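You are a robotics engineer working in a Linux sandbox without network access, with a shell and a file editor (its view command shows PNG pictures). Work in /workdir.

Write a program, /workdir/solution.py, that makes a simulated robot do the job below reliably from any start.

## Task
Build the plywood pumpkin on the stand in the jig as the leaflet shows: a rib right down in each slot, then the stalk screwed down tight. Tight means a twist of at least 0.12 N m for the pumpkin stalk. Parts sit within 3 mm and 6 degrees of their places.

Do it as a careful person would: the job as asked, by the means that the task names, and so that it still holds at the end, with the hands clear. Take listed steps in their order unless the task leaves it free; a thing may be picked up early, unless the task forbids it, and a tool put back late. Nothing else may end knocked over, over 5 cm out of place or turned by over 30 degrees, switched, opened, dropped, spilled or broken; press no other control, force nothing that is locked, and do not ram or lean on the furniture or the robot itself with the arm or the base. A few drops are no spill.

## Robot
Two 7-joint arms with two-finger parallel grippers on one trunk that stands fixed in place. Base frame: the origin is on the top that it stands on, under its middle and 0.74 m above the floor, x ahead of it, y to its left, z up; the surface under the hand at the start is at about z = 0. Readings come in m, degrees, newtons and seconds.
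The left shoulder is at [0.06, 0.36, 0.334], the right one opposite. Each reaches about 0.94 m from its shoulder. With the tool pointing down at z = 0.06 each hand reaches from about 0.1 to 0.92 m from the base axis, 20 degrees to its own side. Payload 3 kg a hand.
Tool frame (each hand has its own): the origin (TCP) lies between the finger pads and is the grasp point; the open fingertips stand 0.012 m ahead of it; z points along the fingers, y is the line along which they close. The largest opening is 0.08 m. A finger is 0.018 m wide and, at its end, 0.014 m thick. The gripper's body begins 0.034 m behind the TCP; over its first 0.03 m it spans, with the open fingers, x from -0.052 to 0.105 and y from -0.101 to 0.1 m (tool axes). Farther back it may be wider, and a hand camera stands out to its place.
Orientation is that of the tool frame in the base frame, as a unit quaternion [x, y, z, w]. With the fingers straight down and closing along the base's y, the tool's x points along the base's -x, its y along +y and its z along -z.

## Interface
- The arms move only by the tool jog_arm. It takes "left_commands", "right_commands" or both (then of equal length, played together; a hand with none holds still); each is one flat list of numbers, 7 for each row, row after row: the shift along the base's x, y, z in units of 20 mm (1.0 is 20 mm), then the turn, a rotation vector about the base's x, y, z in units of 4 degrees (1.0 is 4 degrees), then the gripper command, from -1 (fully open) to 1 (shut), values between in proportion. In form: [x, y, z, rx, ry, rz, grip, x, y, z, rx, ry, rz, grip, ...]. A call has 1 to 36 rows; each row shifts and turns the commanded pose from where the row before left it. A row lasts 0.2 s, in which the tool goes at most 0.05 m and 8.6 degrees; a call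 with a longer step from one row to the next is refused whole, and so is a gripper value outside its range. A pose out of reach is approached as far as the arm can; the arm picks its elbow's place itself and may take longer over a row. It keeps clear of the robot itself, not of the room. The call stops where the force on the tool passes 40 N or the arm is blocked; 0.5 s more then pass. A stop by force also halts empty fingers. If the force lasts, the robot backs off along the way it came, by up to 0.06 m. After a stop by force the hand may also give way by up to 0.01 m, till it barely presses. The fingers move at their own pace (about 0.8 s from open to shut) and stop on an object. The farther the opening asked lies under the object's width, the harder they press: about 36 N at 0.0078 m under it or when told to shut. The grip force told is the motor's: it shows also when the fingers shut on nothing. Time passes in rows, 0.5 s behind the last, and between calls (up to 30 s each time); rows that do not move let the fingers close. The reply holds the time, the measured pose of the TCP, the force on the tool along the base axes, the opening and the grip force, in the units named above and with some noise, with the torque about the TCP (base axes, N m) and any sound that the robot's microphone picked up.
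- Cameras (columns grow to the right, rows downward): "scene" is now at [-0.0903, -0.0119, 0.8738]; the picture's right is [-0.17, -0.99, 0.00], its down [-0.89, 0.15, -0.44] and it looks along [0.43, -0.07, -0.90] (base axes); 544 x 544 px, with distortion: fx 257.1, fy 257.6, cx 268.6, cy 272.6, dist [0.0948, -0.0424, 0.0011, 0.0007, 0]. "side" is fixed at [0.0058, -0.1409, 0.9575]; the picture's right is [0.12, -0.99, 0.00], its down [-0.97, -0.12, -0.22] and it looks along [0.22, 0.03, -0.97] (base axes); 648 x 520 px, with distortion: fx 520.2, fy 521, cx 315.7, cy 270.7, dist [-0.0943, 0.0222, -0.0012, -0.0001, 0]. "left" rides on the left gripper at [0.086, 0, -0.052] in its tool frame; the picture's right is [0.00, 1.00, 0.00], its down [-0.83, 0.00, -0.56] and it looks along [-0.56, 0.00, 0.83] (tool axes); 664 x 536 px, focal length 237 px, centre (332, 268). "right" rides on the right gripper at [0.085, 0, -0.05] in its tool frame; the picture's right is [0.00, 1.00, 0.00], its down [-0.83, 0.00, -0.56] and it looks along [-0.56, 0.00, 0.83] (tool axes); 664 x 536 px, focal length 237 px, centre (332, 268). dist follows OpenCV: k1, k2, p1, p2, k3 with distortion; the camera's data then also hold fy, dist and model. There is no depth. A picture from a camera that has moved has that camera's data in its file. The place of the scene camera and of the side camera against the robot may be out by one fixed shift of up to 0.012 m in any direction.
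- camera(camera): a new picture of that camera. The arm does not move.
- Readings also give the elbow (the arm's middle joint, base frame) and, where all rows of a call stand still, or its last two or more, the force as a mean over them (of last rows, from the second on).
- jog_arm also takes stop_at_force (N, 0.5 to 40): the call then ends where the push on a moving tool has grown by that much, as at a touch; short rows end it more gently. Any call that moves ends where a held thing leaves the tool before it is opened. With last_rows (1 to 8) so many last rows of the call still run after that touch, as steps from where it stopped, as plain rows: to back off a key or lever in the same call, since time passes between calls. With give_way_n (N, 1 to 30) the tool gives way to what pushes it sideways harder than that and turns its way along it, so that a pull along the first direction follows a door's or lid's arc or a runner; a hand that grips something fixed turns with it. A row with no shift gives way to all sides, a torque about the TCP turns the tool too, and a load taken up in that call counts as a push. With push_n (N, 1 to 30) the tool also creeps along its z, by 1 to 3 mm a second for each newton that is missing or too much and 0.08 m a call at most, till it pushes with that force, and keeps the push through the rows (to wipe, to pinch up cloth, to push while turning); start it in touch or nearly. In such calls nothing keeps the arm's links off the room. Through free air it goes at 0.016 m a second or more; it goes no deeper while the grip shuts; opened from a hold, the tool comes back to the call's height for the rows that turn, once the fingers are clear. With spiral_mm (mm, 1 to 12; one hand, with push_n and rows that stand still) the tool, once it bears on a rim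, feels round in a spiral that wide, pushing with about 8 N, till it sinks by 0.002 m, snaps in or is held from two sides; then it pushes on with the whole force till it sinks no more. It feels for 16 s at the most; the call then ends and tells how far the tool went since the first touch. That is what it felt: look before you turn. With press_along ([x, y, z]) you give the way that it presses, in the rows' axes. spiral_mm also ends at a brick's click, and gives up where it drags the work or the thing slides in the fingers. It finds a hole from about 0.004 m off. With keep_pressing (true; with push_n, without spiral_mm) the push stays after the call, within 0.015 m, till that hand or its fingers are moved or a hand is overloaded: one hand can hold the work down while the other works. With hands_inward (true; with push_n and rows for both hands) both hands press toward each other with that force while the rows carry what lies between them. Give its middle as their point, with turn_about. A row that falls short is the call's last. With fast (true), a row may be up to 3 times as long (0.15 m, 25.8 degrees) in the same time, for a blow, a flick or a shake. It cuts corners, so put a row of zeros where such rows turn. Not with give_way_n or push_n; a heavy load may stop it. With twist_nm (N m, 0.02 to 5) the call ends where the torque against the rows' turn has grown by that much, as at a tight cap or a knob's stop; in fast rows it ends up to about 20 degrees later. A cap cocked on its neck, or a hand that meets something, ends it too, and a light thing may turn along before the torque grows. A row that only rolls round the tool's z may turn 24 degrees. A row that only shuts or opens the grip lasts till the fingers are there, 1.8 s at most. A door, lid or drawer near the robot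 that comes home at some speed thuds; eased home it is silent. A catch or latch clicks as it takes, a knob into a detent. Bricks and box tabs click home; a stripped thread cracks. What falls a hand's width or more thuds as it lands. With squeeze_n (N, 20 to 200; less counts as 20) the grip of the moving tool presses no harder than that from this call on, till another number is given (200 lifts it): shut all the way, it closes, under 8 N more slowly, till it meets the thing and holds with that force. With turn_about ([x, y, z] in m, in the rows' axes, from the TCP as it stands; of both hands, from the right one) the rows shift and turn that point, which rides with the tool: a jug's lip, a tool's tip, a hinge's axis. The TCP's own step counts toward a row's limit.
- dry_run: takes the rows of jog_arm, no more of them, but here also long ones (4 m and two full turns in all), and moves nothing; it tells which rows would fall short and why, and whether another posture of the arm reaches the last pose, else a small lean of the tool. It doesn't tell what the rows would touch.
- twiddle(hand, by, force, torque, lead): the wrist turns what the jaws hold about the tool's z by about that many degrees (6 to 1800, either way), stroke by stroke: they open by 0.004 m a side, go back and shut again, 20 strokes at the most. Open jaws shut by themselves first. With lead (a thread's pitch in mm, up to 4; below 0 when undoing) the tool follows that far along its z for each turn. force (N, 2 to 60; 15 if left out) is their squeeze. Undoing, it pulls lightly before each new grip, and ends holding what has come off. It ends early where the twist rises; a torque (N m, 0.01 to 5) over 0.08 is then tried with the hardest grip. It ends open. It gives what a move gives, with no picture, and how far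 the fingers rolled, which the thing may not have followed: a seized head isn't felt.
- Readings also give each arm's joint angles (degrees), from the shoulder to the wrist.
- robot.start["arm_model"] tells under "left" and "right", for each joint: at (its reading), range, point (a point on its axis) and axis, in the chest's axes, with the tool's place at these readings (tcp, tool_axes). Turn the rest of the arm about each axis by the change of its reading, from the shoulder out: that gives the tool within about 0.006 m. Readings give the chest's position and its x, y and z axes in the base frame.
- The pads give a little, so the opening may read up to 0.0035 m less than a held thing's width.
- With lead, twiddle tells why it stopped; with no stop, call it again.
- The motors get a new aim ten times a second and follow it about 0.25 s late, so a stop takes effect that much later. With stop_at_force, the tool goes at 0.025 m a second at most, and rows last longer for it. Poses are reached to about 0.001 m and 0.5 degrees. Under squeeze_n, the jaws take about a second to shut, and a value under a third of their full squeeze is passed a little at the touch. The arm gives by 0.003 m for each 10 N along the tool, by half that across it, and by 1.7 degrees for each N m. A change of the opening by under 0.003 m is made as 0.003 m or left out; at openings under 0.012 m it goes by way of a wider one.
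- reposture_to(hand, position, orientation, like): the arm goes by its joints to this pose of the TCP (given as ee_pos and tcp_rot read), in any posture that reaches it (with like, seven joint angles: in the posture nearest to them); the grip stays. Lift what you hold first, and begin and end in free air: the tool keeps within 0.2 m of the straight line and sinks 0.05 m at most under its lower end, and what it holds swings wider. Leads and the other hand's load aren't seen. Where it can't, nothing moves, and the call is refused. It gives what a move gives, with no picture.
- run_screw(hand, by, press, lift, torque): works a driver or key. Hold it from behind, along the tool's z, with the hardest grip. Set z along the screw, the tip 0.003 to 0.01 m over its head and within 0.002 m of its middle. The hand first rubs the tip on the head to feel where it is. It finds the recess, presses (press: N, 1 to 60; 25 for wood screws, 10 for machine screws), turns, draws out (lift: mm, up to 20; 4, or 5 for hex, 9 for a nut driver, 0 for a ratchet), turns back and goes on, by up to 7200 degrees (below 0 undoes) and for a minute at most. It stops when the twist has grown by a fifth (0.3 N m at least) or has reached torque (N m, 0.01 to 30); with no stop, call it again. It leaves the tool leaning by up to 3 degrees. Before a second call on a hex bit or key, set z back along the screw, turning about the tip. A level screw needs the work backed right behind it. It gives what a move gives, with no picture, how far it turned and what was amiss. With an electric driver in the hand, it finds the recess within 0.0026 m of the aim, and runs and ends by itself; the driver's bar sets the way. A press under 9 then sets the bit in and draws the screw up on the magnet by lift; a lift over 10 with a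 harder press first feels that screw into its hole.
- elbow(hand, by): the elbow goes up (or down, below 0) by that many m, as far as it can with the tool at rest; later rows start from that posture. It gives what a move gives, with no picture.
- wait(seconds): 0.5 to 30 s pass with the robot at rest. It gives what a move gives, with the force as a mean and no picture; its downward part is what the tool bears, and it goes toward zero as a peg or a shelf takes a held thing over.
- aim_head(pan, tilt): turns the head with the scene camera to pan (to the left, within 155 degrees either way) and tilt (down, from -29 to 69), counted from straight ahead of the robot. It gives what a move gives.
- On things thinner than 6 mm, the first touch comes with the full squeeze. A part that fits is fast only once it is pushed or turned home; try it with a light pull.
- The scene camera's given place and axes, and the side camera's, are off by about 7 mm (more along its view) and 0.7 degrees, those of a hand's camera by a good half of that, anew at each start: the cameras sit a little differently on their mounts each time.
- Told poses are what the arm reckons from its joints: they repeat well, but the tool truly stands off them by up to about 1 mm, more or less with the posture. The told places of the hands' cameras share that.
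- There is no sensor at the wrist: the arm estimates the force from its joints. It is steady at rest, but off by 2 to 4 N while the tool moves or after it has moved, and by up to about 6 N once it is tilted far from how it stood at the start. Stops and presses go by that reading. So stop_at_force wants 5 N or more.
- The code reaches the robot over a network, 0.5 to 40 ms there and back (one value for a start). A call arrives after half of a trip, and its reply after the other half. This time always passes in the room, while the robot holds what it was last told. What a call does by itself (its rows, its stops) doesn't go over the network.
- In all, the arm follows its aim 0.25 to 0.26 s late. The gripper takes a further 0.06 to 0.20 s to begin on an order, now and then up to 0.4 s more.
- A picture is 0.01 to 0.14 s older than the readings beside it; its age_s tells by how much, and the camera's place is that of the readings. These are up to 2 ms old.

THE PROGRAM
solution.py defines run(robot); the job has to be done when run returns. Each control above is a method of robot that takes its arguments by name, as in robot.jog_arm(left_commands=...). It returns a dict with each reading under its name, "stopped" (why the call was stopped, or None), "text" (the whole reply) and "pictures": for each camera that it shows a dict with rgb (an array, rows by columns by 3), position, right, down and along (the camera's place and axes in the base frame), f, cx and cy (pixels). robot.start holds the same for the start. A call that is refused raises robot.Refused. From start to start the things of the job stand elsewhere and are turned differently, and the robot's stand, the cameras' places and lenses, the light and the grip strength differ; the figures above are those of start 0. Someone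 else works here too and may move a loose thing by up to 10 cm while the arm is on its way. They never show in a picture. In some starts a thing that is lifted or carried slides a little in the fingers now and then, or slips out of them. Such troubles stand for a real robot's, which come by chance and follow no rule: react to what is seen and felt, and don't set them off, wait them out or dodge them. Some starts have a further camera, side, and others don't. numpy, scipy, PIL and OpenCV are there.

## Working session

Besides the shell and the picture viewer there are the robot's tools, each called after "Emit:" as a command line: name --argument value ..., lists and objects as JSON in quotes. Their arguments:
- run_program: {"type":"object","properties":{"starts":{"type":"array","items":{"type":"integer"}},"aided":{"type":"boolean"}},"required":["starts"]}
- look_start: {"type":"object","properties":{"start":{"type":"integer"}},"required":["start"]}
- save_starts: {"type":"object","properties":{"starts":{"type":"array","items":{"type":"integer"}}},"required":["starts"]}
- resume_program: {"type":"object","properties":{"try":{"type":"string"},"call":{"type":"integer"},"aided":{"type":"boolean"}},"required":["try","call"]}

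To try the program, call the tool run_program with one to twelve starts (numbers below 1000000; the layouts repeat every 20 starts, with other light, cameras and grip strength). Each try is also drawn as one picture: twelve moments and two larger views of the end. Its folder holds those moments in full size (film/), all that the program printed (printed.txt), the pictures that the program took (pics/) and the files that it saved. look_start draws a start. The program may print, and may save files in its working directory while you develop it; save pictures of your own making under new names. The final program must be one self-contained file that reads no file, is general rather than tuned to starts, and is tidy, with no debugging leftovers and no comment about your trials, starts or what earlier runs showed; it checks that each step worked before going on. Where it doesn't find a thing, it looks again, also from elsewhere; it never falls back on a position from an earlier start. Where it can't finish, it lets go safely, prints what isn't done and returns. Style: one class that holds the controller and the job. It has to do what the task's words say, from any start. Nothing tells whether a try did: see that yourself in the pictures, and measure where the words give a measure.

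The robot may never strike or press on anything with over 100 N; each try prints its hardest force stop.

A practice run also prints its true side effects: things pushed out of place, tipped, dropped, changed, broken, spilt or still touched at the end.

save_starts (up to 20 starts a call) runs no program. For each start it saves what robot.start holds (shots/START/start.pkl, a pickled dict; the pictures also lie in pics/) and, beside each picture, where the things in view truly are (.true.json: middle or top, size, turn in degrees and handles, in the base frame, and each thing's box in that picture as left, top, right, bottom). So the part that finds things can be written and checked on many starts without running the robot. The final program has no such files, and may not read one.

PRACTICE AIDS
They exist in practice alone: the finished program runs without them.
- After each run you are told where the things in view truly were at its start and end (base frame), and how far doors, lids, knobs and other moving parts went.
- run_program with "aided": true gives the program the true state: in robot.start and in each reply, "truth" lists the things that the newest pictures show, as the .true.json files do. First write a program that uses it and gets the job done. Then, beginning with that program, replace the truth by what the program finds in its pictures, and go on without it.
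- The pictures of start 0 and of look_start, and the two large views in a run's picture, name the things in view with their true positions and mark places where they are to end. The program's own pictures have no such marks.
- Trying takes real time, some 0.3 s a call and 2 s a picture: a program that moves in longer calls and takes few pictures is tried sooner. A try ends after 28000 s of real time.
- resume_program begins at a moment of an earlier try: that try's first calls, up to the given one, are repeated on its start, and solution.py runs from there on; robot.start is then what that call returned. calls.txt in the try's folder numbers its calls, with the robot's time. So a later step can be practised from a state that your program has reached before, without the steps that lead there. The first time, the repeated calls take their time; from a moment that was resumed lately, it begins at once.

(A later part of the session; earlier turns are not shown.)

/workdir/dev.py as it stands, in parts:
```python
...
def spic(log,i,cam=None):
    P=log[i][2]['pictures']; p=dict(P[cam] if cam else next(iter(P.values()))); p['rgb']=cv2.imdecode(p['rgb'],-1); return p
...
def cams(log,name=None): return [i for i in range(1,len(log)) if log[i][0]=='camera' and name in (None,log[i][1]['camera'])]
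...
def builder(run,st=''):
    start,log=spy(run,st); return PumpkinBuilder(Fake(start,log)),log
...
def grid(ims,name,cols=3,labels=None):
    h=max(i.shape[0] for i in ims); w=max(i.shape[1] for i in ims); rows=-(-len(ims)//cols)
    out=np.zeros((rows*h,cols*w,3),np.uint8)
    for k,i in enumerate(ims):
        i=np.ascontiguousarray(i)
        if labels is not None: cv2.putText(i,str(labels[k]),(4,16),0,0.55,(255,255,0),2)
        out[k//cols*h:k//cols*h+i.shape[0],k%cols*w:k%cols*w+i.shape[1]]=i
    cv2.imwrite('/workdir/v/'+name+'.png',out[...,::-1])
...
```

```bash
cd /workdir && cat ctl.py
```

```text
# ---------------------------------------------------------------- the hand and the room it needs

def hand_pose(position, yaw, lean=0.0):
    """Fingers down, looking toward the heading yaw; a positive lean lifts the camera's side."""
    return pose_of(position, turn(UP, yaw) @ np.diag([-1.0, 1.0, -1.0]) @ turn([0, 1, 0], lean))


def swing_and_yaw(pose, shoulder):
    """A hand's lean from straight down (rotation vector), and its yaw within the one turn that the wrist has."""
    axis = np.cross(-UP, pose[:3, 2])
    swing = axis / (np.linalg.norm(axis) + 1e-12) * np.arccos(np.clip(-pose[2, 2], -1, 1))
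    middle = middle_yaw(pose[:3, 3], shoulder)
    return swing, wrap(heading(-pose[:3, 0] @ Rotation.from_rotvec(swing).as_matrix()) - middle) + middle


def middle_yaw(position, shoulder):
    """The hand's yaw there when the wrist is in the middle of its range."""
    return heading(position - shoulder) - 45


def way(start, goal, shoulder, step, step_degrees):
    """Poses in even steps from start to goal, turning the way round that the wrist can."""
    (swing, yaw), (last_swing, last_yaw) = swing_and_yaw(start, shoulder), swing_and_yaw(goal, shoulder)
    shift, angle = goal[:3, 3] - start[:3, 3], np.hypot(last_yaw - yaw, np.linalg.norm(last_swing - swing) / DEG)
    count = int(max(np.linalg.norm(shift) / step, angle / step_degrees)) + 1
    return [pose_of(start[:3, 3] + part * shift, Rotation.from_rotvec(swing + part * (last_swing - swing)).as_matrix()
                    @ hand_pose(0, yaw + part * (last_yaw - yaw))[:3, :3]) for part in np.arange(1, count + 1) / count]


def strain(pose, shoulder):
    """Zero where an arm with its fingers down works at ease; grows where it is stretched, folded or wound up."""
    reach = np.linalg.norm((backed(pose, 0.21)[:3, 3] - shoulder)[:2])
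    wound = abs(swing_and_yaw(pose, shoulder)[1] - middle_yaw(pose[:3, 3], shoulder))
    return max(0, reach - 0.75, 0.36 - reach) / 0.02 + max(0, wound - 150) / 10


def raised(pose, height):
    return shifted(pose, height * UP)


def at_least(pose, height):
    return raised(pose, max(0.0, height - pose[2, 3]))


def backed(pose, distance):
    return pose @ pose_of([0, 0, -distance])


def block(xs, ys, zs, pitch=9):
    """Points (m) on the faces of a block given in mm."""
    axes = [np.linspace(low, high, int((high - low) / pitch) + 2) for low, high in (xs, ys, zs)]
    points = np.stack(np.meshgrid(*axes), -1).reshape(-1, 3)
    return points[((points == points.min(0)) | (points == points.max(0))).any(1)] * MM


HAND_BODY = np.vstack([block((-52, 45), (-101, 101), (-100, -34)), block((45, 108), (-55, 55), (-100, -34))])


def hand_points(opening):
    inner = opening / MM / 2
    one = np.vstack([block((-9, 9), (inner, inner + 14), (-10, 12)), block((-10, 10), (inner, inner + 30), (-34, -14))])
    return np.vstack([HAND_BODY, one, one * [1, -1, 1]])


def clearance(points, things):
    """How far the points stay from the table and the things."""
    least = points[:, 2].min()
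    for thing in things:
        for solid in thing.shape:
            local = apply(solid.to_local @ inverse(thing.pose), points)
            beyond = np.maximum(solid.low - local, local - solid.high)
            across = np.linalg.norm(beyond[:, :2].clip(0), axis=1) - depth_inside(solid, local)
            least = min(least, np.maximum(across, beyond[:, 2]).min())
    return least


RIB_RIM = RIB[0].samples[::3, 0]
RACK = [prism([box(5, 85, -30, 30)], 0, 22, [])]
JIG = [prism([box(-86, 86, -50, 50)], 0, 14, []), prism([box(-50, 50, -86, 86)], 0, 14, [])]


# ---------------------------------------------------------------- the job

LOOKOUTS = [((0.30, -0.05, 0.36), 15), ((0.28, -0.15, 0.33), 130), ((0.30, 0.15, 0.36), 0),
            ((0.40, -0.20, 0.36), -70), ((0.35, 0.25, 0.36), 70), ((0.50, 0.00, 0.40), 0)]
RIB_GRIP = np.array([0.049, 0, 0.112])
RIB_OPENING, STALK_OPENING = 0.024, 0.044
TRAVEL_HEIGHT = 0.17
TIGHT_NM = 0.2


class PumpkinBuilder:
    """Does the job with one arm at a time, led by that arm's hand camera; the other arm waits out of the way."""

    def __init__(self, robot):
        self.robot, self.state = robot, robot.start
        self.arms = [Record(name=name, shoulder=np.array([0.06, 0.36 * side, 0.334]), opening=0.08, white=None,
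                            rest=hand_pose([0.32, 0.39 * side, 0.56], 0), mount=np.zeros(6), eye=None,
                            skew=np.zeros(3), sightings=[]) for name, side in (('left', 1), ('right', -1))]
        self.stand, self.stalk_place = None, None
        self.sockets, self.racked, self.seated = [], [], {}
        self.held = None
        self.tight = False

    # ---- moving

    def call(self, name, **arguments):
        self.state = getattr(self.robot, name)(**arguments)
        return self.state['stopped']

    def reading(self, name):
        return self.state[f'{self.arm.name}_{name}']

    def tool(self):
        return pose_of(self.reading('ee_pos'), Rotation.from_quat(self.reading('tcp_rot')).as_matrix())

    def width(self):
        return self.reading('gripper_width')

    def path(self, goals, step, step_degrees):
        poses = [self.tool()]
        for goal in goals:
            poses += way(poses[-1], goal, self.arm.shoulder, step, step_degrees)
        return poses

    def rows(self, goals, step, step_degrees):
        poses = self.path(goals, step, step_degrees)
        return [[*((b - a)[:3, 3] / 0.02), *(Rotation.from_matrix(b[:3, :3] @ a[:3, :3].T).as_rotvec() / DEG / 4)]
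                for a, b in zip(poses, poses[1:])]

    def commands(self, rows):
        grip = 1 - self.arm.opening / 0.04
        return {self.arm.name + '_commands': [float(value) for row in rows for value in (*row, grip)]}

    def play(self, rows, **options):
        for first in range(0, len(rows), 36):
            if self.call('jog_arm', **self.commands(rows[first:first + 36]), **options):
                break
        return self.state['stopped']

    def move(self, *goals, step=0.03, step_degrees=7, **options):
        """Goes through the goals in straight lines. Tells whether the hand arrived."""
        self.play(self.rows(goals, step, step_degrees), **options)
        return np.linalg.norm((self.tool() - goals[-1])[:3, 3]) < 0.004

    def feel(self, *goals, force, step=0.005):
        """Goes slowly, and stops at a touch."""
        return self.move(*goals, step=step, step_degrees=3, stop_at_force=force)

    def stay(self, **options):
        return self.play([[0] * 6], **options)

    def jaws(self, opening):
        self.arm.opening = opening
        self.stay()

    def route(self, goal, height=TRAVEL_HEIGHT):
        """Up, across and down to the goal."""
        start = self.tool()
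        goals = [at_least(start, height)] if start[2, 3] < height - 0.005 else []
        return goals + ([at_least(goal, height), goal] if goal[2, 3] < height - 0.005 else [goal])

    def in_reach(self, goals):
        try:
            return 'every row is in reach' in self.robot.dry_run(**self.commands(self.rows(goals, 0.2, 60)))['text']
        except self.robot.Refused:
            return False

    def rest(self):
        self.move(at_least(self.tool(), 0.33), self.arm.rest)

    def use(self, arm):
        """Sends the working arm to its rest and brings the other one over the work."""
        if arm is not self.arm:
            self.rest()
            self.arm = arm
            ready = np.array([0.33, arm.shoulder[1] / 6, 0.36])
            self.move(hand_pose(ready, middle_yaw(ready, arm.shoulder) + 45))

    # ---- looking

    def look(self):
        """A view of the hand's camera. The hand's pose in it comes from the picture's own, finer data."""
        arm = self.arm
        picture = self.robot.camera(camera=arm.name)['pictures'][arm.name]
        if arm.white is None:
            arm.white, arm.eye = white_of(picture), inverse(self.tool()) @ place_of(picture)
        arm.sightings.append((self.tool(), place_of(picture)))
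        told = shifted(place_of(picture), -arm.skew)
        return make_view(picture, arm, told, told @ inverse(arm.eye), self.width())

    def learn_eye(self, views):
        """Splits the camera's told place into its place on the hand and a fixed shift of the told place."""
        arm = self.arm
        slopes = np.vstack([np.c_[tool[:3, :3], np.eye(3)[:, :2]] for tool, _ in arm.sightings])
        gaps = np.concatenate([(told - tool)[:3, 3] for tool, told in arm.sightings])
        solution = np.linalg.lstsq(slopes, gaps, rcond=None)[0]
        axes = Rotation.from_matrix([tool[:3, :3].T @ told[:3, :3] for tool, told in arm.sightings]).mean()
        skew = np.r_[solution[3:], 0]
        for view in views:
            view.told = shifted(view.told, arm.skew - skew)
        arm.eye, arm.skew = pose_of(solution[:3], axes.as_matrix()), skew

    def look_from(self, position, yaw):
        """A view from there, or from as near as the arm gets; the yaw counts from the middle of the wrist's range."""
        goal = hand_pose(position, middle_yaw(position, self.arm.shoulder) + yaw)
        self.move(*self.route(goal, min(position[2], 0.29)))
        return self.look()

    def things(self, but=None):
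        return [thing for thing in [self.stand, *self.racked, *self.seated.values()] if thing is not but]

    def obstacles(self, but=None):
        racks = [Record(shape=RACK, pose=socket) for socket in self.sockets]
        return self.things(but) + racks + [Record(shape=JIG, pose=self.stand.pose)]

    def slot_pose(self, slot):
        return self.stand.pose @ spin(slot)

    def follow_stand(self, views, also=()):
        """Brings the stand, which has some play in its jig, and the ribs in it up to date."""
        stand = make_thing(STAND, self.stand.pose, [1.5, 1.5, 0.4], [0.08, 0.08, 0.8])
        ribs = list(self.seated.values())
        fit(views, [stand], [*self.racked, *ribs, *also])
        note('stand', pm(offset(self.stand.pose, stand.pose)), round(stand.match, 2), round(stand.seen))  # DEV
        if stand.match > 0.5:
            for rib in ribs:
                rib.pose = stand.pose @ inverse(self.stand.pose) @ rib.pose
            self.stand = stand
        return stand.match > 0.5

    # ---- getting ready

    def survey(self):
        """Finds the stand, learns from several views of it how each hand's camera sits, and finds the ribs."""
        self.move(at_least(self.tool(), 0.37))
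        self.arm = self.arms[1]
        self.rest()
        for position, yaw in LOOKOUTS:
            views = [self.look_from(position, yaw)]
            first = find_stand(views[0], position, 0.4)
            if first and self.calibrate(views, first):
                break
        else:
            raise RuntimeError('the stand was not found')
        middle = self.stand.pose[:3, 3]
        for position, yaw in LOOKOUTS[1:]:
            self.racked = find_standing_ribs(views, middle, 0.36, [self.stand])
            if len(self.racked) >= len(SLOT_HEADINGS):
                break
            views.append(self.look_from(position, yaw))
        fit(views, self.things(), reaches=(2, 2), calibrate=True)
        self.sockets = [rib.pose for rib in self.racked]
        stalk = find_stalk(views, middle, 0.45, self.things())
        self.stalk_place = stalk.pose[:3, 3] if stalk else None
        note('survey', pm(self.arm.mount), pp(self.stand.pose), [round(t.match, 2) for t in self.things()], stalk and pp(stalk.pose))  # DEV
        self.use(self.arms[1])
        views = [self.look()]
        first = find_stand(views[0], middle, 0.12)
        if not self.calibrate(views, first or self.stand):
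            raise RuntimeError('the second hand did not see the stand')
        fit(views, self.things(), reaches=(3, 2, 2), calibrate=True)
        note('survey', pm(self.arm.mount), pp(self.stand.pose), [round(t.match, 2) for t in self.things()])  # DEV

    def calibrate(self, views, first):
        """Looks at the stand from four sides, and fits the stand and the camera's mount together."""
        middle = first.pose[:3, 3] * [1, 1, 0]
        level = pose_of(middle, turn(UP, heading(first.pose[:, 0])))
        for yaw in (-70, -10, 50, 110):
            back = turn(UP, middle_yaw(middle, self.arm.shoulder) + yaw) @ [-0.025, 0, 0.2]
            views.append(self.look_from(middle + back, yaw))
        found = [(view, find_stand(view, middle, 0.12)) for view in views]
        found = [(view, stand) for view, stand in found if stand]
        if len(found) < 4:
            return False
        views[:] = [view for view, _ in found]
        self.learn_eye(views)
        for view, stand in found:
            alike = stand.pose if stand.pose[:3, 0] @ level[:3, 0] > 0 else stand.pose @ spin(180)
            view.error = offset(view.told, level @ inverse(alike) @ view.told)
        self.stand = make_thing(STAND, level, [20, 20, 0.05], [0.05, 0.05, 5])
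        fit(views, [self.stand], reaches=(3, 2, 2), calibrate=True)
        if self.stand.match < 0.6:
            self.arm.mount = np.zeros(6)
        return self.stand.match >= 0.6

    # ---- the ribs

    def plan_rib(self, slot):
        """Picks a rib, an arm and a hold (the tool in the rib's axes) that suit both the rack and the slot.

        The camera sees a rib best from the side of its tongue; a lean helps where the arm is stretched.
        """
        goal, hand, obstacles, plans = self.slot_pose(slot), hand_points(RIB_OPENING), self.obstacles(), []
        for rib, arm, yaw, lean in product(self.racked, self.arms, (0, 180), (0, -8, -14, 8)):
            hold = hand_pose(RIB_GRIP, yaw, lean)
            pick, place = rib.pose @ hold, goal @ hold
            turning = abs(swing_and_yaw(pick, arm.shoulder)[1] - swing_and_yaw(place, arm.shoulder)[1])
            cost = (np.linalg.norm((pick - place)[:3, 3]) / 0.01 + turning / 30 + abs(lean) / 8 + yaw / 30
                    + strain(pick, arm.shoulder) + strain(place, arm.shoulder) + (arm is not self.arm))
            plans.append((cost, rib, arm, hold))
        for _, rib, arm, hold in sorted(plans, key=lambda plan: plan[0]):
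            pick, place = rib.pose @ hold, goal @ hold
            if min(clearance(apply(pose, hand), obstacles) for pose in (pick, place)) > 0.002:
                self.use(arm)
                if self.in_reach(self.route(raised(pick, 0.05)) + [pick, raised(place, 0.025), place]):
                    note('plan', slot, arm.name, pp(hold), round(_, 1))  # DEV
                    return rib, hold
        raise RuntimeError('no rib is left within reach')

    def take_rib(self, rib, hold):
        """Grips a rib that stands in a slot. Tells whether it is in the fingers."""
        self.arm.opening = RIB_OPENING
        self.move(*self.route(raised(rib.pose @ hold, 0.05)))
        seen = make_thing(SLOTTED_RIB, rib.pose, [1.5, 1.5, 0.3], [0.5, 0.3, 0.5], TENON)
        fit([self.look()], [seen], self.things(but=rib))
< truncated lines 321-332 >
...ose)
                return True
        self.jaws(RIB_OPENING)
        return False

    def rib_stayed(self, view):
        """Whether the rib sits in the fingers as it did; small shifts are taken into account."""
        expected, pivot = view.tool @ self.held, inverse(self.held)[:3, 3]
        firm = make_thing(RIB, expected, [0.15, 0.5, 0.15], [0.5, 0.06, 0.5], pivot)
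        loose = make_thing(RIB, expected, [1.5, 0.5, 1.5], [0.5, 1, 0.5], pivot)
        fit([view], [firm], self.things(), reaches=(3, 2, 2))
        fit([view], [loose], self.things(), reaches=(5, 3, 2, 2))
        note('held', [(np.round((apply(inverse(expected) @ r.pose, np.array([TENON, TONGUE])) - [TENON, TONGUE]) * 1000, 1).tolist(), round(r.match, 2), round(ends_met(r), 2)) for r in (firm, loose)])  # DEV
        for rib in (firm, loose):
            if rib.match > 0.7 and ends_met(rib) > 0.55:
                self.held = inverse(view.tool) @ rib.pose
                return True
        return False

    def find_rib_in_hand(self):
        """Looks anew at how the rib sits in the fingers. Tells whether it is still there."""
        view = self.look()
        if self.width() < 0.004:
            return False
        if not self.rib_stayed(view):
            expected = view.tool @ self.held
            rib = find_held_rib(view, expected, self.things())
            self.held = inverse(view.tool) @ rib.pose
            note('SLID tcp', np.round(inverse(self.held)[:3, 3] * 1000, 1), pm(offset(expected, rib.pose)), round(rib.match, 2), round(ends_met(rib), 2))  # DEV
        return True

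    def carry_rib(self, goal):
        """Takes the held rib to over the goal: low if there is a free way, else over everything."""
        end = raised(goal, 0.025) @ inverse(self.held)
        for goals in ([end], [shifted(end, 0.09 * goal[:3, 0]), end]):
            poses = self.path(goals, 0.008, 4)
            rims = np.vstack([apply(pose @ self.held, RIB_RIM) for pose in poses[2:-2] or poses])
            if clearance(rims, self.obstacles()) > 0.004 and self.in_reach(goals):
                break
        else:
            goals = self.route(end, 0.26)
        note('carry', len(goals))  # DEV
        self.move(*goals, step=0.025, step_degrees=6)

    def rib_gap(self, goal):
        return apply(inverse(goal) @ self.tool() @ self.held, TENON)[2] - TENON[2]

    def insert_rib(self, slot):
        """Lines the held rib up over the slot and pushes it down. Tells whether it went right down."""
        for attempt in range(5):
            self.carry_rib(self.slot_pose(slot))
            view = self.look()
            if self.width() < 0.004:
                return False
            if not self.rib_stayed(view):
                self.move(shifted(self.tool(), 0.02 * UP + 0.06 * self.slot_pose(slot)[:3, 0]), step=0.015)
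                if not self.find_rib_in_hand():
                    return False
                continue
            self.follow_stand([view], [Record(shape=RIB, pose=view.tool @ self.held)])
            goal = self.slot_pose(slot)
            self.feel(*(raised(goal, height) @ inverse(self.held) for height in (0.017, -0.004)), force=6, step=0.002)
            note('gap', round(self.rib_gap(goal) * 1000, 1), np.round((apply(inverse(goal) @ self.tool() @ self.held, np.array([TENON, TONGUE])) - [TENON, TONGUE])[:, :2] * 1000, 1).tolist())  # DEV
            if self.rib_gap(goal) > 0.002 and self.width() > 0.004:
                self.stay(push_n=10, spiral_mm=3 + attempt, press_along=[0, 0, -1])
                note('SPIRAL gap', round(self.rib_gap(goal) * 1000, 1))  # DEV
            if self.rib_gap(goal) < 0.003:
                return self.width() > 0.004
            self.move(raised(self.tool(), 0.025 - self.rib_gap(goal)), step=0.008)
        return False

    def check_rib(self, slot, views):
        """Whether the views show a rib right down in the slot."""
        self.seated.pop(slot, None)
        rib = make_thing(SLOTTED_RIB, self.slot_pose(slot), [0.5, 0.7, 4], [0.6, 0.4, 0.6], TENON)
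        fit(views, [rib], self.things())
        error = apply(inverse(self.slot_pose(slot)) @ rib.pose, RIB_MIDDLE) - RIB_MIDDLE
        note('check', slot, np.round(error * 1000, 1), round(rib.match, 2), round(rib.seen))  # DEV
        if rib.match > 0.6 and np.linalg.norm(error) < 0.0025:
            self.seated[slot] = rib
        return slot in self.seated

    def fill(self, slot):
        for _ in range(3):
            rib, hold = self.plan_rib(slot)
            if self.take_rib(rib, hold):
                break
        else:
            raise RuntimeError('a rib could not be gripped')
        self.racked = [other for other in self.racked if other is not rib]
        self.move(raised(self.tool(), 0.025), step=0.01)
        if not (self.find_rib_in_hand() and self.insert_rib(slot)):
            note('LOST', slot); self.jaws(0.08); c = self.tool()[:3, 3] * [1, 1, 0]; [self.look_from(c.clip([0.2, -0.25, 0], [0.42, 1, 1]) + [0, 0, 0.3], y) for y in (-80, 10, 100)]; return  # DEV
            raise RuntimeError('a rib was lost')
        self.held = None
        self.jaws(RIB_OPENING)
        self.move(raised(self.tool(), 0.058), step=0.02)
        view = self.look()
        self.follow_stand([view], [Record(shape=RIB, pose=self.slot_pose(slot))])
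        if not self.check_rib(slot, [view]):
            note('NOT SEATED', slot); self.seated[slot] = make_thing(SLOTTED_RIB, self.slot_pose(slot), 1, 1); return  # DEV
            raise RuntimeError('a rib is not right down in its slot')

    # ---- the stalk

    def locate_stalk(self):
        """Looks for the stalk where it was last seen, then from all the lookouts."""
        if self.stalk_place is not None:
            above = np.r_[self.stalk_place[:2].clip([0.2, -0.22], [0.45, 0.3]), 0.29]
            views = [self.look_from(above, yaw) for yaw in (-50, 30)]
            stalk = find_stalk(views, self.stalk_place, 0.25, self.things())
            if stalk:
                return stalk
        views = []
        for position, yaw in LOOKOUTS:
            views = views[-2:] + [self.look_from(position, yaw)]
            stalk = find_stalk(views, position, 0.4, self.things()) if len(views) > 1 else None
            if stalk:
                return stalk
        raise RuntimeError('the stalk was not found')

    def plan_stalk(self, stalk):
        """A pose for gripping the standing stalk: straight down if there is room for the hand, else leaning."""
        hand, obstacles = hand_points(STALK_OPENING), self.obstacles()
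        for lean, height in ((0, 0.028), (-12, 0.03), (12, 0.03), (-22, 0.033), (22, 0.033), (-32, 0.036), (32, 0.033)):
            picks = [hand_pose(apply(stalk.pose, height * UP), yaw, lean) for yaw in range(-250, 50, 10)]
            rooms = [min(clearance(apply(backed(pick, back), hand), obstacles) for back in (0, 0.04, 0.08))
                     for pick in picks]
            order = sorted(range(len(picks)), key=lambda i: abs(i - 13) * 1e-4 - min(rooms[i], 0.015))
            for pick in (picks[i] for i in order if rooms[i] > 0.004):
                if self.in_reach(self.route(backed(pick, 0.13), 0.2) + [backed(pick, -0.004)]):
                    note('stalk plan', lean, swing_and_yaw(pick, self.arm.shoulder)[1])  # DEV
                    return pick
        raise RuntimeError('the stalk is out of reach')

    def take_stalk(self, stalk, pick):
        """Grips the stalk, following it by eye on the way down. Tells whether it is in the fingers."""
        self.arm.opening = STALK_OPENING
        self.move(*self.route(backed(pick, 0.13), 0.2))
        for back in (0.05, 0):
            seen = fit_stalk([self.look()], stalk.pose, self.things(), [3, 3, 0.5], 0.3)
            note('stalk near', seen and (pp(seen.pose), round(seen.match, 2)))  # DEV
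            if seen is None:
                return False
            pick, stalk = shifted(pick, (seen.pose - stalk.pose)[:3, 3]), seen
            if not self.feel(backed(pick, back), force=8):
                return False
        self.jaws(0)
        if 0.018 < self.width() < 0.03:
            self.held = inverse(self.tool()) @ stalk.pose
            return True
        self.jaws(STALK_OPENING)
        return False

    def see_held_stalk(self):
        """Looks at the stalk in the fingers and notes how it sits there. Gives the view, or None if it is gone."""
        view = self.look()
        if self.width() < 0.015:
            return None
        expected = view.tool @ self.held
        stalk = fit_stalk([view], expected, [], 1.5, 1.5, reaches=(4, 3, 2))
        if stalk is None or stalk.match < 0.65:
            guess = climb(stalk_score([view]), [expected], inverse(self.held)[:3, 3], 4, [6, 6, 0])[0]
            stalk = max([stalk, fit_stalk([view], guess, [], 4, 6)], key=lambda s: s.match if s else 0)
            note('STALK SLID')  # DEV
        if stalk:
            self.held = inverse(view.tool) @ stalk.pose
            note('held stalk', pp(self.held), round(stalk.match, 2))  # DEV
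        return view

    def stalk_hand(self, foot, yaw):
        """The hand's pose that puts the held stalk upright with its foot there."""
        axis = self.held[:3, 2]
        upright = Rotation.align_vectors([UP], [hand_pose(0, yaw)[:3, :3] @ axis])[0].as_matrix()
        rotation = upright @ hand_pose(0, yaw)[:3, :3]
        return pose_of(foot - rotation @ self.held[:3, 3], rotation)

    def set_stalk_down(self):
        """Stands the stalk, which is held aslant, where the hand can take it straight from above."""
        middle, obstacles, yaw = self.stand.pose[:3, 3], self.obstacles(), heading(-self.tool()[:, 0])
        spots = [middle + turn(UP, angle) @ [reach, 0, 0] for reach in (0.17, 0.2) for angle in (165, 150, 180, 135)]
        for spot in spots:
            for put in (self.stalk_hand(spot, yaw + change) for change in (0, -30, 30, -60, 60, -90, 90)):
                if (clearance(apply(put, hand_points(STALK_OPENING)), obstacles) > 0.003
                        and self.in_reach(self.route(put, 0.1))):
                    self.move(*self.route(raised(put, 0.012), 0.1))
                    self.feel(raised(put, -0.003), force=5, step=0.002)
                    self.jaws(STALK_OPENING)
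                    self.stalk_place, self.held = spot, None
                    self.move(backed(self.tool(), 0.06))
                    return
        raise RuntimeError('there is no room to set the stalk down')

    def fetch_stalk(self):
        for _ in range(6):
            stalk = self.locate_stalk()
            note('stalk at', pp(stalk.pose), round(stalk.match, 2))  # DEV
            self.stalk_place = stalk.pose[:3, 3]
            if stalk.pose[2, 2] < 0.9:
                raise RuntimeError('the stalk lies on its side')
            if not self.take_stalk(stalk, self.plan_stalk(stalk)):
                self.move(backed(self.tool(), 0.05))
                continue
            self.move(backed(self.tool(), 0.03), step=0.01)
            if self.see_held_stalk() is None:
                continue
            if self.held[2, 2] < -np.cos(6 * DEG):
                return
            self.set_stalk_down()
        raise RuntimeError('the stalk could not be gripped')

    def stalk_foot(self):
        """The held stalk's foot in the stand's axes."""
        return (inverse(self.stand.pose) @ self.tool() @ self.held)[:3, 3]

    def start_stalk(self):
        """Sets the held stalk on the stud and starts its thread. Tells whether it took."""
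        for attempt, yaw in enumerate((-90, -30, -90, -30)):
            over = self.stalk_hand(apply(self.stand.pose, 0.15 * UP) - turn(UP, yaw) @ [-0.03, 0, 0], yaw)
            self.move(*self.route(over, over[2, 3]), step=0.025, step_degrees=6)
            for height in (0.137, 0.131, 0.131, None):
                view = self.see_held_stalk()
                if view is None:
                    return False
                self.follow_stand([view], [Record(shape=STALK, pose=view.tool @ self.held)])
                foot = self.stalk_foot()
                note('foot', np.round(foot * 1000, 1))  # DEV
                if height is None or (foot[2] < 0.133 and np.linalg.norm(foot[:2]) < 0.4 * MM):
                    break
                self.move(self.stalk_hand(apply(self.stand.pose, height * UP), yaw), step=0.008, step_degrees=3)
            self.feel(self.stalk_hand(apply(self.stand.pose, 0.119 * UP), yaw), force=5, step=0.0015)
            note('ON', np.round(self.stalk_foot() * 1000, 1))  # DEV
            for _ in range(2):
                self.play([[0, 0, 0, 0, 0, -3]] * 5, push_n=5,
                          turn_about=[float(v) for v in self.tool()[:3, :3] @ self.held[:3, 3]])
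                note('turned', np.round(self.stalk_foot() * 1000, 1))  # DEV
            if self.see_held_stalk() is None:
                return False
            note('turned, seen', np.round(self.stalk_foot() * 1000, 1))  # DEV
            if self.stalk_foot()[2] < 0.125:
                return True
        return False

    def screw_stalk(self):
        for _ in range(6):
            stopped = self.call('twiddle', hand=self.arm.name, by=1800, force=15, torque=TIGHT_NM, lead=1.0)
            note('twiddle', stopped, np.round(self.stalk_foot() * 1000, 1), self.reading('torque'))  # DEV
            if stopped:
                break
        self.held = None
        self.jaws(STALK_OPENING)
        self.move(raised(self.tool(), 0.05))
        view = self.look()
        stalk = fit_stalk([view], raised(self.stand.pose, HUB_TOP * MM), self.things(), [1, 1, 3], 0.5)
        note('end stalk', stalk and (pp(inverse(self.stand.pose) @ stalk.pose), stalk.match))  # DEV
        self.tight = bool(stalk and stopped and 'twist' in stopped
                          and (inverse(self.stand.pose) @ stalk.pose)[2, 3] < (HUB_TOP + 1.5) * MM)

    # ---- all of it

    def build(self):
        self.survey()
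        first = min(SLOT_HEADINGS, key=lambda slot: abs(wrap(heading(self.slot_pose(slot)[:, 0]) - 30)))
        for slot in (first + np.array([0, 60, 120, -60, -120, -180])) % 360:
            self.fill(int(slot))
        self.use(self.arms[0])
        self.fetch_stalk()
        if not self.start_stalk():
            raise RuntimeError('the stalk did not take on the stud')
        self.screw_stalk()

    def run(self):
        try:
            self.build()
        except (RuntimeError, self.robot.Refused) as trouble:
            print('Stopped:', trouble)
        self.jaws(0.05)
        self.move(at_least(self.tool(), 0.28))
        if len(self.seated) == len(SLOT_HEADINGS) and self.tight:
            print('Done: six ribs are down in their slots and the stalk is tight.')
        else:
            print(f'Not done: {len(SLOT_HEADINGS) - len(self.seated)} slots are without a rib;',
                  'the stalk is', 'tight.' if self.tight else 'not screwed down tight.')


def run(robot):
    PumpkinBuilder(robot).run()
```

```bash
cd /workdir && cat foot.py mk.sh dev.py t13.py
```

```text
import pickle, traceback
np.set_printoptions(suppress=True, linewidth=200, legacy='1.25')
TRACE = []
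def pp(T): return f"{np.round(T[:3,3]*1000,1)} {np.round(Rotation.from_matrix(T[:3,:3]).as_euler('xyz',degrees=True),1)}"
def pm(m): return f"{np.round(m[:3]*1000,1)} {np.round(m[3:]/DEG,1)}"
def note(*a): TRACE.append('    ' + ' '.join(str(x) for x in a).replace('np.float64', ''))
class Spy:
    def __init__(s, r):
        s.r = r; s.start = r.start; s.Refused = r.Refused; s.log = []; s.n = 0
    def __getattr__(s, name):
        def f(**k):
            r = getattr(s.r, name)(**k); s.n += 1
            c = dict(r)
            c['pictures'] = {n: {**p, 'rgb': cv2.imencode('.png', p['rgb'])[1]} for n, p in (r.get('pictures') or {}).items()}
            s.log.append((name, k, c))
            if name == 'dry_run':
                if 'every row' not in r['text']: TRACE.append(f"{s.n} dry no")
                return r
            if name == 'camera':
                TRACE.append(f"{s.n} cam"); return r
            h = k.get('hand') or ('left' if 'left_commands' in k else 'right' if 'right_commands' in k else 'left'); p = np.array(r[h + '_ee_pos']); R = Rotation.from_quat(r[h + '_tcp_rot']).as_matrix()
            t = [t for t in r.get('truth', []) if 'rib' in t['name'] or 'stalk' in t['name']]
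            t = min(t, key=lambda t: np.linalg.norm(np.array(t['centre']) - p), default=None)
            tt = f"| {t['name'][8:]} {np.round((np.array(t['centre'])-p)@R*1000).astype(int)} z{t['foot_top_z']} y{t['yaw']} t{t['tilt']}" if t and r[h + '_gripper_width'] < 0.026 and np.linalg.norm(np.array(t['centre']) - p) < 0.09 else ''
            ex = [l.replace('(left hand)','').replace('(right hand)','').replace('stopped in ','')[:60] for l in r['text'].split('\n') if not l.startswith(('t:', 'left_', 'right_', 'chest', 'head', 'left joints', 'right joints', 'truth'))]
            TRACE.append(f"{s.n} {name[:3]}{h[0]} t{r['t']} {np.round(p*1000,1)} w{r[h + '_gripper_width']} F{r[h + '_contact_force']} {[x for x in k if 'comm' not in x]} {ex} {tt}")
            return r
        return f
real_run = run
def run(robot):
    spy = Spy(robot)
    try:
        real_run(spy)
    except Exception:
        print(traceback.format_exc()[-900:])
    finally:
        open('trace.txt', 'w').write('\n'.join(TRACE) + '\n')
        pickle.dump((robot.start, spy.log), open('spy.pkl', 'wb'))
        print([l.split()[0] + ' ' + l.split()[1][:4] if len(l.split()) > 1 else l.strip() for l in TRACE if l.startswith('    ') and l.split()[0].isupper() and l.split()[0] not in ('ON', 'SPIRAL')])
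#!/bin/sh
# mk.sh dev | final
cd /workdir
if [ "$1" = final ]; then cat vis.py ctl.py | grep -v '# DEV$' > solution.py; else cat vis.py ctl.py $2 foot.py > solution.py; fi
python -c "import solution" && wc -l solution.py
import pickle,glob,sys,time
exec(open('/workdir/vis.py').read()+open('/workdir/ctl.py').read())
np.set_printoptions(suppress=True,linewidth=190,legacy='1.25')
def pp(T): return f"{np.round(T[:3,3]*1000,1)} {np.round(Rotation.from_matrix(T[:3,:3]).as_euler('xyz',degrees=True),1)}"
def pm(m): return f"{np.round(m[:3]*1000,1)} {np.round(m[3:]/DEG,1)}"
def note(*a): print('   ',*a)
def spy(run,st=''):
    start,log=pickle.load(open(glob.glob(f'/workdir/runs/{run}*{st}/spy.pkl')[0],'rb')); return start,[None]+log
def spic(log,i,cam=None):
    P=log[i][2]['pictures']; p=dict(P[cam] if cam else next(iter(P.values()))); p['rgb']=cv2.imdecode(p['rgb'],-1); return p
def last_state(log,i):
    while 'left_ee_pos' not in log[i][2] or log[i][0]=='dry_run': i-=1
    return log[i][2]
def cams(log,name=None): return [i for i in range(1,len(log)) if log[i][0]=='camera' and name in (None,log[i][1]['camera'])]
class Fake:
    Refused=ValueError
    def __init__(s,start,log): s.start,s.log,s.i=start,log,0
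    def camera(s,camera): return {'pictures':{camera:spic(s.log,s.i)}}
def builder(run,st=''):
    start,log=spy(run,st); return PumpkinBuilder(Fake(start,log)),log
def view(b,i):
    b.robot.i=i; b.state=last_state(b.robot.log,i); b.arm=b.arms[b.robot.log[i][1]['camera']=='right']; return b.look()
def grid(ims,name,cols=3,labels=None):
    h=max(i.shape[0] for i in ims); w=max(i.shape[1] for i in ims); rows=-(-len(ims)//cols)
    out=np.zeros((rows*h,cols*w,3),np.uint8)
    for k,i in enumerate(ims):
        i=np.ascontiguousarray(i)
        if labels is not None: cv2.putText(i,str(labels[k]),(4,16),0,0.55,(255,255,0),2)
        out[k//cols*h:k//cols*h+i.shape[0],k%cols*w:k%cols*w+i.shape[1]]=i
    cv2.imwrite('/workdir/v/'+name+'.png',out[...,::-1])
def draw(view,things,others=(),scale=3,box=None,reach=2,gain=1.5):
    im=(255*(view.rgb/255.*gain).clip(0,1)**0.8).astype(np.uint8)
    cam=camera_of(view); E=[]
    for t in things:
        e=find_edges(view,cam,t,[o for o in [*things,*others] if o is not t],reach)
        if e: E.append((e,project(view,cam,apply(t.pose,e.points))))
    if box is None:
        if not E: return im
        P=np.vstack([p for _,p in E]); box=np.r_[(P.min(0)-12).clip(0),P.max(0)+12].astype(int)
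    x0,y0,x1,y1=box; im=im[y0:y1,x0:x1]
    if scale>20: scale=scale/max(im.shape[:2])
    im=cv2.resize(im,None,fx=scale,fy=scale,interpolation=cv2.INTER_CUBIC)
    for e,P in E:
        for p,f,m in zip(P,e.found,e.miss):
            q=((p-[x0,y0]+0.5)*scale-0.5)*16
            cv2.circle(im,(int(q[0]),int(q[1])),18,(0,255,0) if f and abs(m)<0.5 else (255,255,0) if f and abs(m)<1 else (255,0,255),-1,cv2.LINE_AA,4)
    return im
def joints(L,lo=1,hi=None,by=20):
    last={}
    for i in range(lo,hi or len(L)):
        n,k,r=L[i]
        if n in('jog_arm','twiddle','reposture_to','elbow'):
            h=k.get('hand') or ('left' if 'left_commands' in k else 'right'); q=np.array(r[h+'_joint angles'])
            if h not in last or np.abs(q-last[h]).max()>by:
                R=Rotation.from_quat(r[h+'_tcp_rot']).as_matrix(); last[h]=q
                print(i,h[0],np.round(np.array(r[h+'_ee_pos'])*1000).astype(int),int(heading(-R[:,0])),'lean',int(np.arccos(min(1,-R[2,2]))/DEG),q.round().astype(int),np.round(r[h+'_elbow'],2),[l[:150] for l in r['text'].split('\n') if 'reach' in l])
def surveyed(run,st=''):
    """replays the survey"""
    b,L=builder(run,st); C=iter(cams(L)); b.all=[]
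    def look():
        i=next(C); b.robot.i=i; b.state=last_state(L,i); v=PumpkinBuilder.look(b); b.all.append(v); return v
    b.look=look; b.move=lambda *a,**k: True; b.go=lambda *a,**k: True; b.call=lambda *a,**k: None
    b.survey(); del b.look
    return b,L
def true_rib(L,i): return [t for t in L[i][2]['truth'] if 'rib' in t['name']]
from dev import *
b,L=surveyed('011','start3')
for r in b.racked: print(pp(r.pose))
rib=min(b.racked,key=lambda r:np.linalg.norm(r.pose[:2,3]-[0.3,-0.27]))
ims=[]
for i in (105,):
    v=view(b,i)
    for reaches in ((4,3,2),(8,5,3,2)):
        t=make_thing(SLOTTED_RIB,rib.pose,[1.5,1.5,0.3],[0.5,0.3,0.5],TENON); fit([v],[t],[],reaches=reaches); print(pm(offset(rib.pose,t.pose)),t.match)
        ims.append(draw(v,[t],scale=500))
    ims.append(draw(v,[rib],scale=500))
V=b.all[:10]
xs,ys=np.arange(-0.2,0.9,0.01),np.arange(-0.7,0.7,0.01)
H=np.full((len(xs),len(ys)),0.27)
for z in np.arange(0.26,-0.001,-0.01):
    P=np.stack([*np.meshgrid(xs,ys,indexing='ij'),np.full(H.shape,z)],-1); n=0
    for v in V:
        if not hasattr(v,'table'):
            l=np.log(cv2.GaussianBlur(v.rgb,(0,0),1)+8)-v.arm.white; v.table=cv2.erode(((l[...,1]-l[...,0]>0.14)&(l[...,1]-l[...,2]>0.03)&(l[...,1]-l[...,2]<0.35)).astype(np.float32)*v.clear,np.ones((3,3)))
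        c=camera_of(v); n=n+read(v.table,project(v,c,P))*((P-c[:3,3])@c[:3,2]>0.02)
    H[n>0.9]=z
im=cv2.applyColorMap((H[::-1,::-1]/0.27*255).astype(np.uint8),cv2.COLORMAP_JET)[...,::-1]
ims.append(cv2.resize(im,None,fx=4,fy=4,interpolation=0)); ims.append((V[0].table[...,None]*[255,255,255]).astype(np.uint8)[:,50:610])
grid([np.hstack([cv2.resize(i,(180,500)) for i in ims[:3]])]+ims[3:],'a',3)
```

```bash
cd /workdir && sed -n 315,338p ctl.py; ls runs; cat runs/011_start4/trace.txt | cut -c1-230 | sed -n 1,400p | grep -n -B3 -A12 -i "left the tool\|thud" | head -90
```

```text
    def take_rib(self, rib, hold):
        """Grips a rib that stands in a slot. Tells whether it is in the fingers."""
        self.arm.opening = RIB_OPENING
        self.move(*self.route(raised(rib.pose @ hold, 0.05)))
        seen = make_thing(SLOTTED_RIB, rib.pose, [1.5, 1.5, 0.3], [0.5, 0.3, 0.5], TENON)
        fit([self.look()], [seen], self.things(but=rib))
        note('pre', pm(offset(rib.pose, seen.pose)), round(seen.match, 2))  # DEV
        if seen.match < 0.55:
            return False
        rib.pose = seen.pose
        if self.feel(raised(rib.pose @ hold, 0.028), rib.pose @ hold, force=9):
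            self.jaws(0)
            if 0.004 < self.width() < 0.012:
                view = self.look()
                seen = make_thing(SLOTTED_RIB, rib.pose, [1, 1, 0.5], [0.7, 0.3, 0.7], TENON)
                fit([view], [seen], self.things(but=rib))
                note('grip', pm(offset(rib.pose, seen.pose)), round(seen.match, 2), round(ends_met(seen), 2))  # DEV
                self.held = inverse(view.tool) @ (seen.pose if seen.match > 0.55 else rib.pose)
                return True
        self.jaws(RIB_OPENING)
        return False

    def rib_stayed(self, view):
        """Whether the rib sits in the fingers as it did; small shifts are taken into account."""
002_start0
003_start0
004_start0
005_start0
006_start1
006_start10
006_start19
007_start19
008_start19
009_start1
009_start19
010_start8
011_start2
011_start3
011_start4
011_start8
177-128 jogl t195.3 [ 185.  -216.7   57.3] w0.0235 F[1.7, 1.8, -1.6] [] [] | stalk [1 0 6] z[0.03, 0.072] y-120.0 t0
178-129 cam
179-    held stalk [ 0.6  0.1 27.1] [-179.9    0.    68.3] 0.84
180:130 jogl t196.9 [ 204.3 -210.6  178.6] w0.0 F[0.9, 0.8, 0.0] [] ['heard: thud', 'row 6 : the held thing left the tool; the commanded pose is '] 
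181-131 cam
182-132 jogl t198.3 [ 204.3 -210.6  178.4] w0.0503 F[0.7, 1.0, 0.0] [] [] 
183-133 jogl t199.6 [ 204.7 -210.5  280.4] w0.0503 F[1.4, 0.7, -0.6] [] [] 
```

View /workdir/start0/pics/000_side.png

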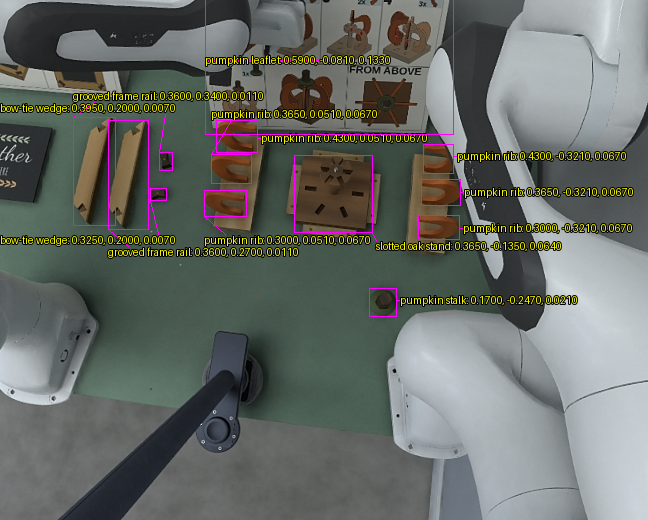

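View /workdir/start0/pics/000_scene.png

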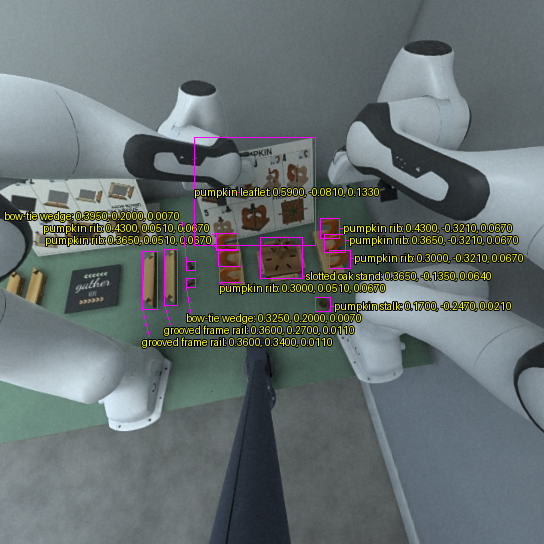

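```bash
cd /workdir && cat > t14.py <<'E'
from dev import *
b,L=builder('011','start4')
C=cams(L); print(C[:12])
ims=[spic(L,i)['rgb'] for i in C[:1]]
im=ims[0]
grid([cv2.resize((255*(im[:300,150:600]/255*1.3).clip(0,1)).astype(np.uint8),None,fx=2.5,fy=2.5,interpolation=cv2.INTER_CUBIC)],'a',1)
E
python t14.py; grep -n -B8 -A6 "LOST" runs/011_start4/trace.txt | cut -c1-260; grep -n -B10 -A4 "LOST" runs/009_start1/trace.txt | cut -c1-260; sed -n 168,183p runs/011_start4/trace.txt | cut -c1-260
```

```text
[4, 6, 8, 10, 12, 15, 17, 19, 21, 23, 26, 29]
147-104 cam
148-    pre [ 0.5 -0.   0.1] [-0.   0.1  0.1] 0.93
149-105 jogl t161.0 [ 300.3 -320.3  112.3] w0.0241 F[-0.1, 0.8, -0.6] ['stop_at_force'] [] | rib [-1  0 45] z[0.009, 0.125] y-90.0 t0
150-106 jogl t162.1 [ 300.4 -320.3  112.3] w0.0082 F[-0.5, 0.5, -0.6] [] [] | rib [-1  0 45] z[0.009, 0.125] y-90.0 t0
151-107 cam
152-    grip [-0.4  0.2  0.6] [-0.4  0.  -0.6] 0.96 0.92
153-108 jogl t163.3 [ 300.1 -320.3  137.4] w0.002 F[1.9, 0.5, -1.6] [] [] | rib [-43   0  75] z[0.0, 0.124] y-90.0 t59
154-109 cam
155:    LOST 210
156-110 jogl t164.8 [ 300.1 -320.3  137.3] w0.0796 F[2.0, 0.6, -1.6] [] [] 
157-111 jogl t169.5 [ 300.  -250.   299.5] w0.0796 F[0.3, 0.9, -1.2] [] [] 
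158-112 cam
159-113 jogl t172.7 [ 300.3 -250.   299.9] w0.0796 F[0.8, 3.5, 0.2] [] [] 
160-114 cam
161-115 jogl t175.8 [ 300.  -250.1  299.8] w0.0796 F[0.7, -0.1, -0.7] [] [] 
114-79 cam
115-    grip [-0.3 -0.3  0.3] [ 0.1 -0.   0.3] 0.94 0.92
116-80 jog t127.0 [364.7  49.7 136.8] w0.008 F[-0.7, 1.5, -0.9] [] [] | rib [-1  0 44] z[0.035, 0.15] y90.0 t0
117-81 cam
118-    held [([[-0.0, 0.0, -0.0], [-0.0, -0.0, -0.0]], 0.94, 0.92), ([[-0.0, 0.0, -0.3], [0.2, -0.0, -0.3]], 0.93, 0.92)]
119-82 dry no
120-83 dry no
121-    carry 3
122-84 jog t128.7 [364.7  49.5 219.2] w0.0 F[-0.4, 0.6, -0.2] [] ['row 4 : the held thing left the tool; the commanded pose is '] 
123-85 cam
124:    LOST 150
125-86 jog t130.1 [364.6  49.5 219.3] w0.0797 F[-0.4, 0.3, 0.2] [] [] 
126-87 jog t134.2 [364.5  50.  300.2] w0.0797 F[-2.4, 0.1, 1.4] [] [] 
127-88 cam
128-89 jog t137.2 [364.4  49.8 300.3] w0.0797 F[-0.3, 0.3, 0.5] [] [] 
    stalk plan 0 -119.99999999999999
122 jogl t186.1 [ 184.2 -216.   158.3] w0.0439 F[1.7, -0.9, -2.1] [] [] 
123 cam
    stalk near ('[ 185.  -216.4    0.2] [ 0.  -0.   0.9]', 0.84)
124 jogl t190.1 [ 184.2 -216.7   78.5] w0.0439 F[0.2, 1.1, 0.3] ['stop_at_force'] [] 
125 cam
    stalk near ('[ 184.7 -216.6    0.4] [  0.1  -0.1 -10.8]', 0.88)
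126 jogl t192.9 [ 184.2 -216.4   27.7] w0.0439 F[1.0, -0.2, -1.4] ['stop_at_force'] [] 
127 jogl t194.0 [ 184.4 -216.5   27.9] w0.0235 F[0.0, 1.3, -0.8] [] [] | stalk [ 0 -1  7] z[0.0, 0.042] y-120.0 t0
128 jogl t195.3 [ 185.  -216.7   57.3] w0.0235 F[1.7, 1.8, -1.6] [] [] | stalk [1 0 6] z[0.03, 0.072] y-120.0 t0
129 cam
    held stalk [ 0.6  0.1 27.1] [-179.9    0.    68.3] 0.84
130 jogl t196.9 [ 204.3 -210.6  178.6] w0.0 F[0.9, 0.8, 0.0] [] ['heard: thud', 'row 6 : the held thing left the tool; the commanded pose is '] 
131 cam
132 jogl t198.3 [ 204.3 -210.6  178.4] w0.0503 F[0.7, 1.0, 0.0] [] [] 
133 jogl t199.6 [ 204.7 -210.5  280.4] w0.0503 F[1.4, 0.7, -0.6] [] [] 
```

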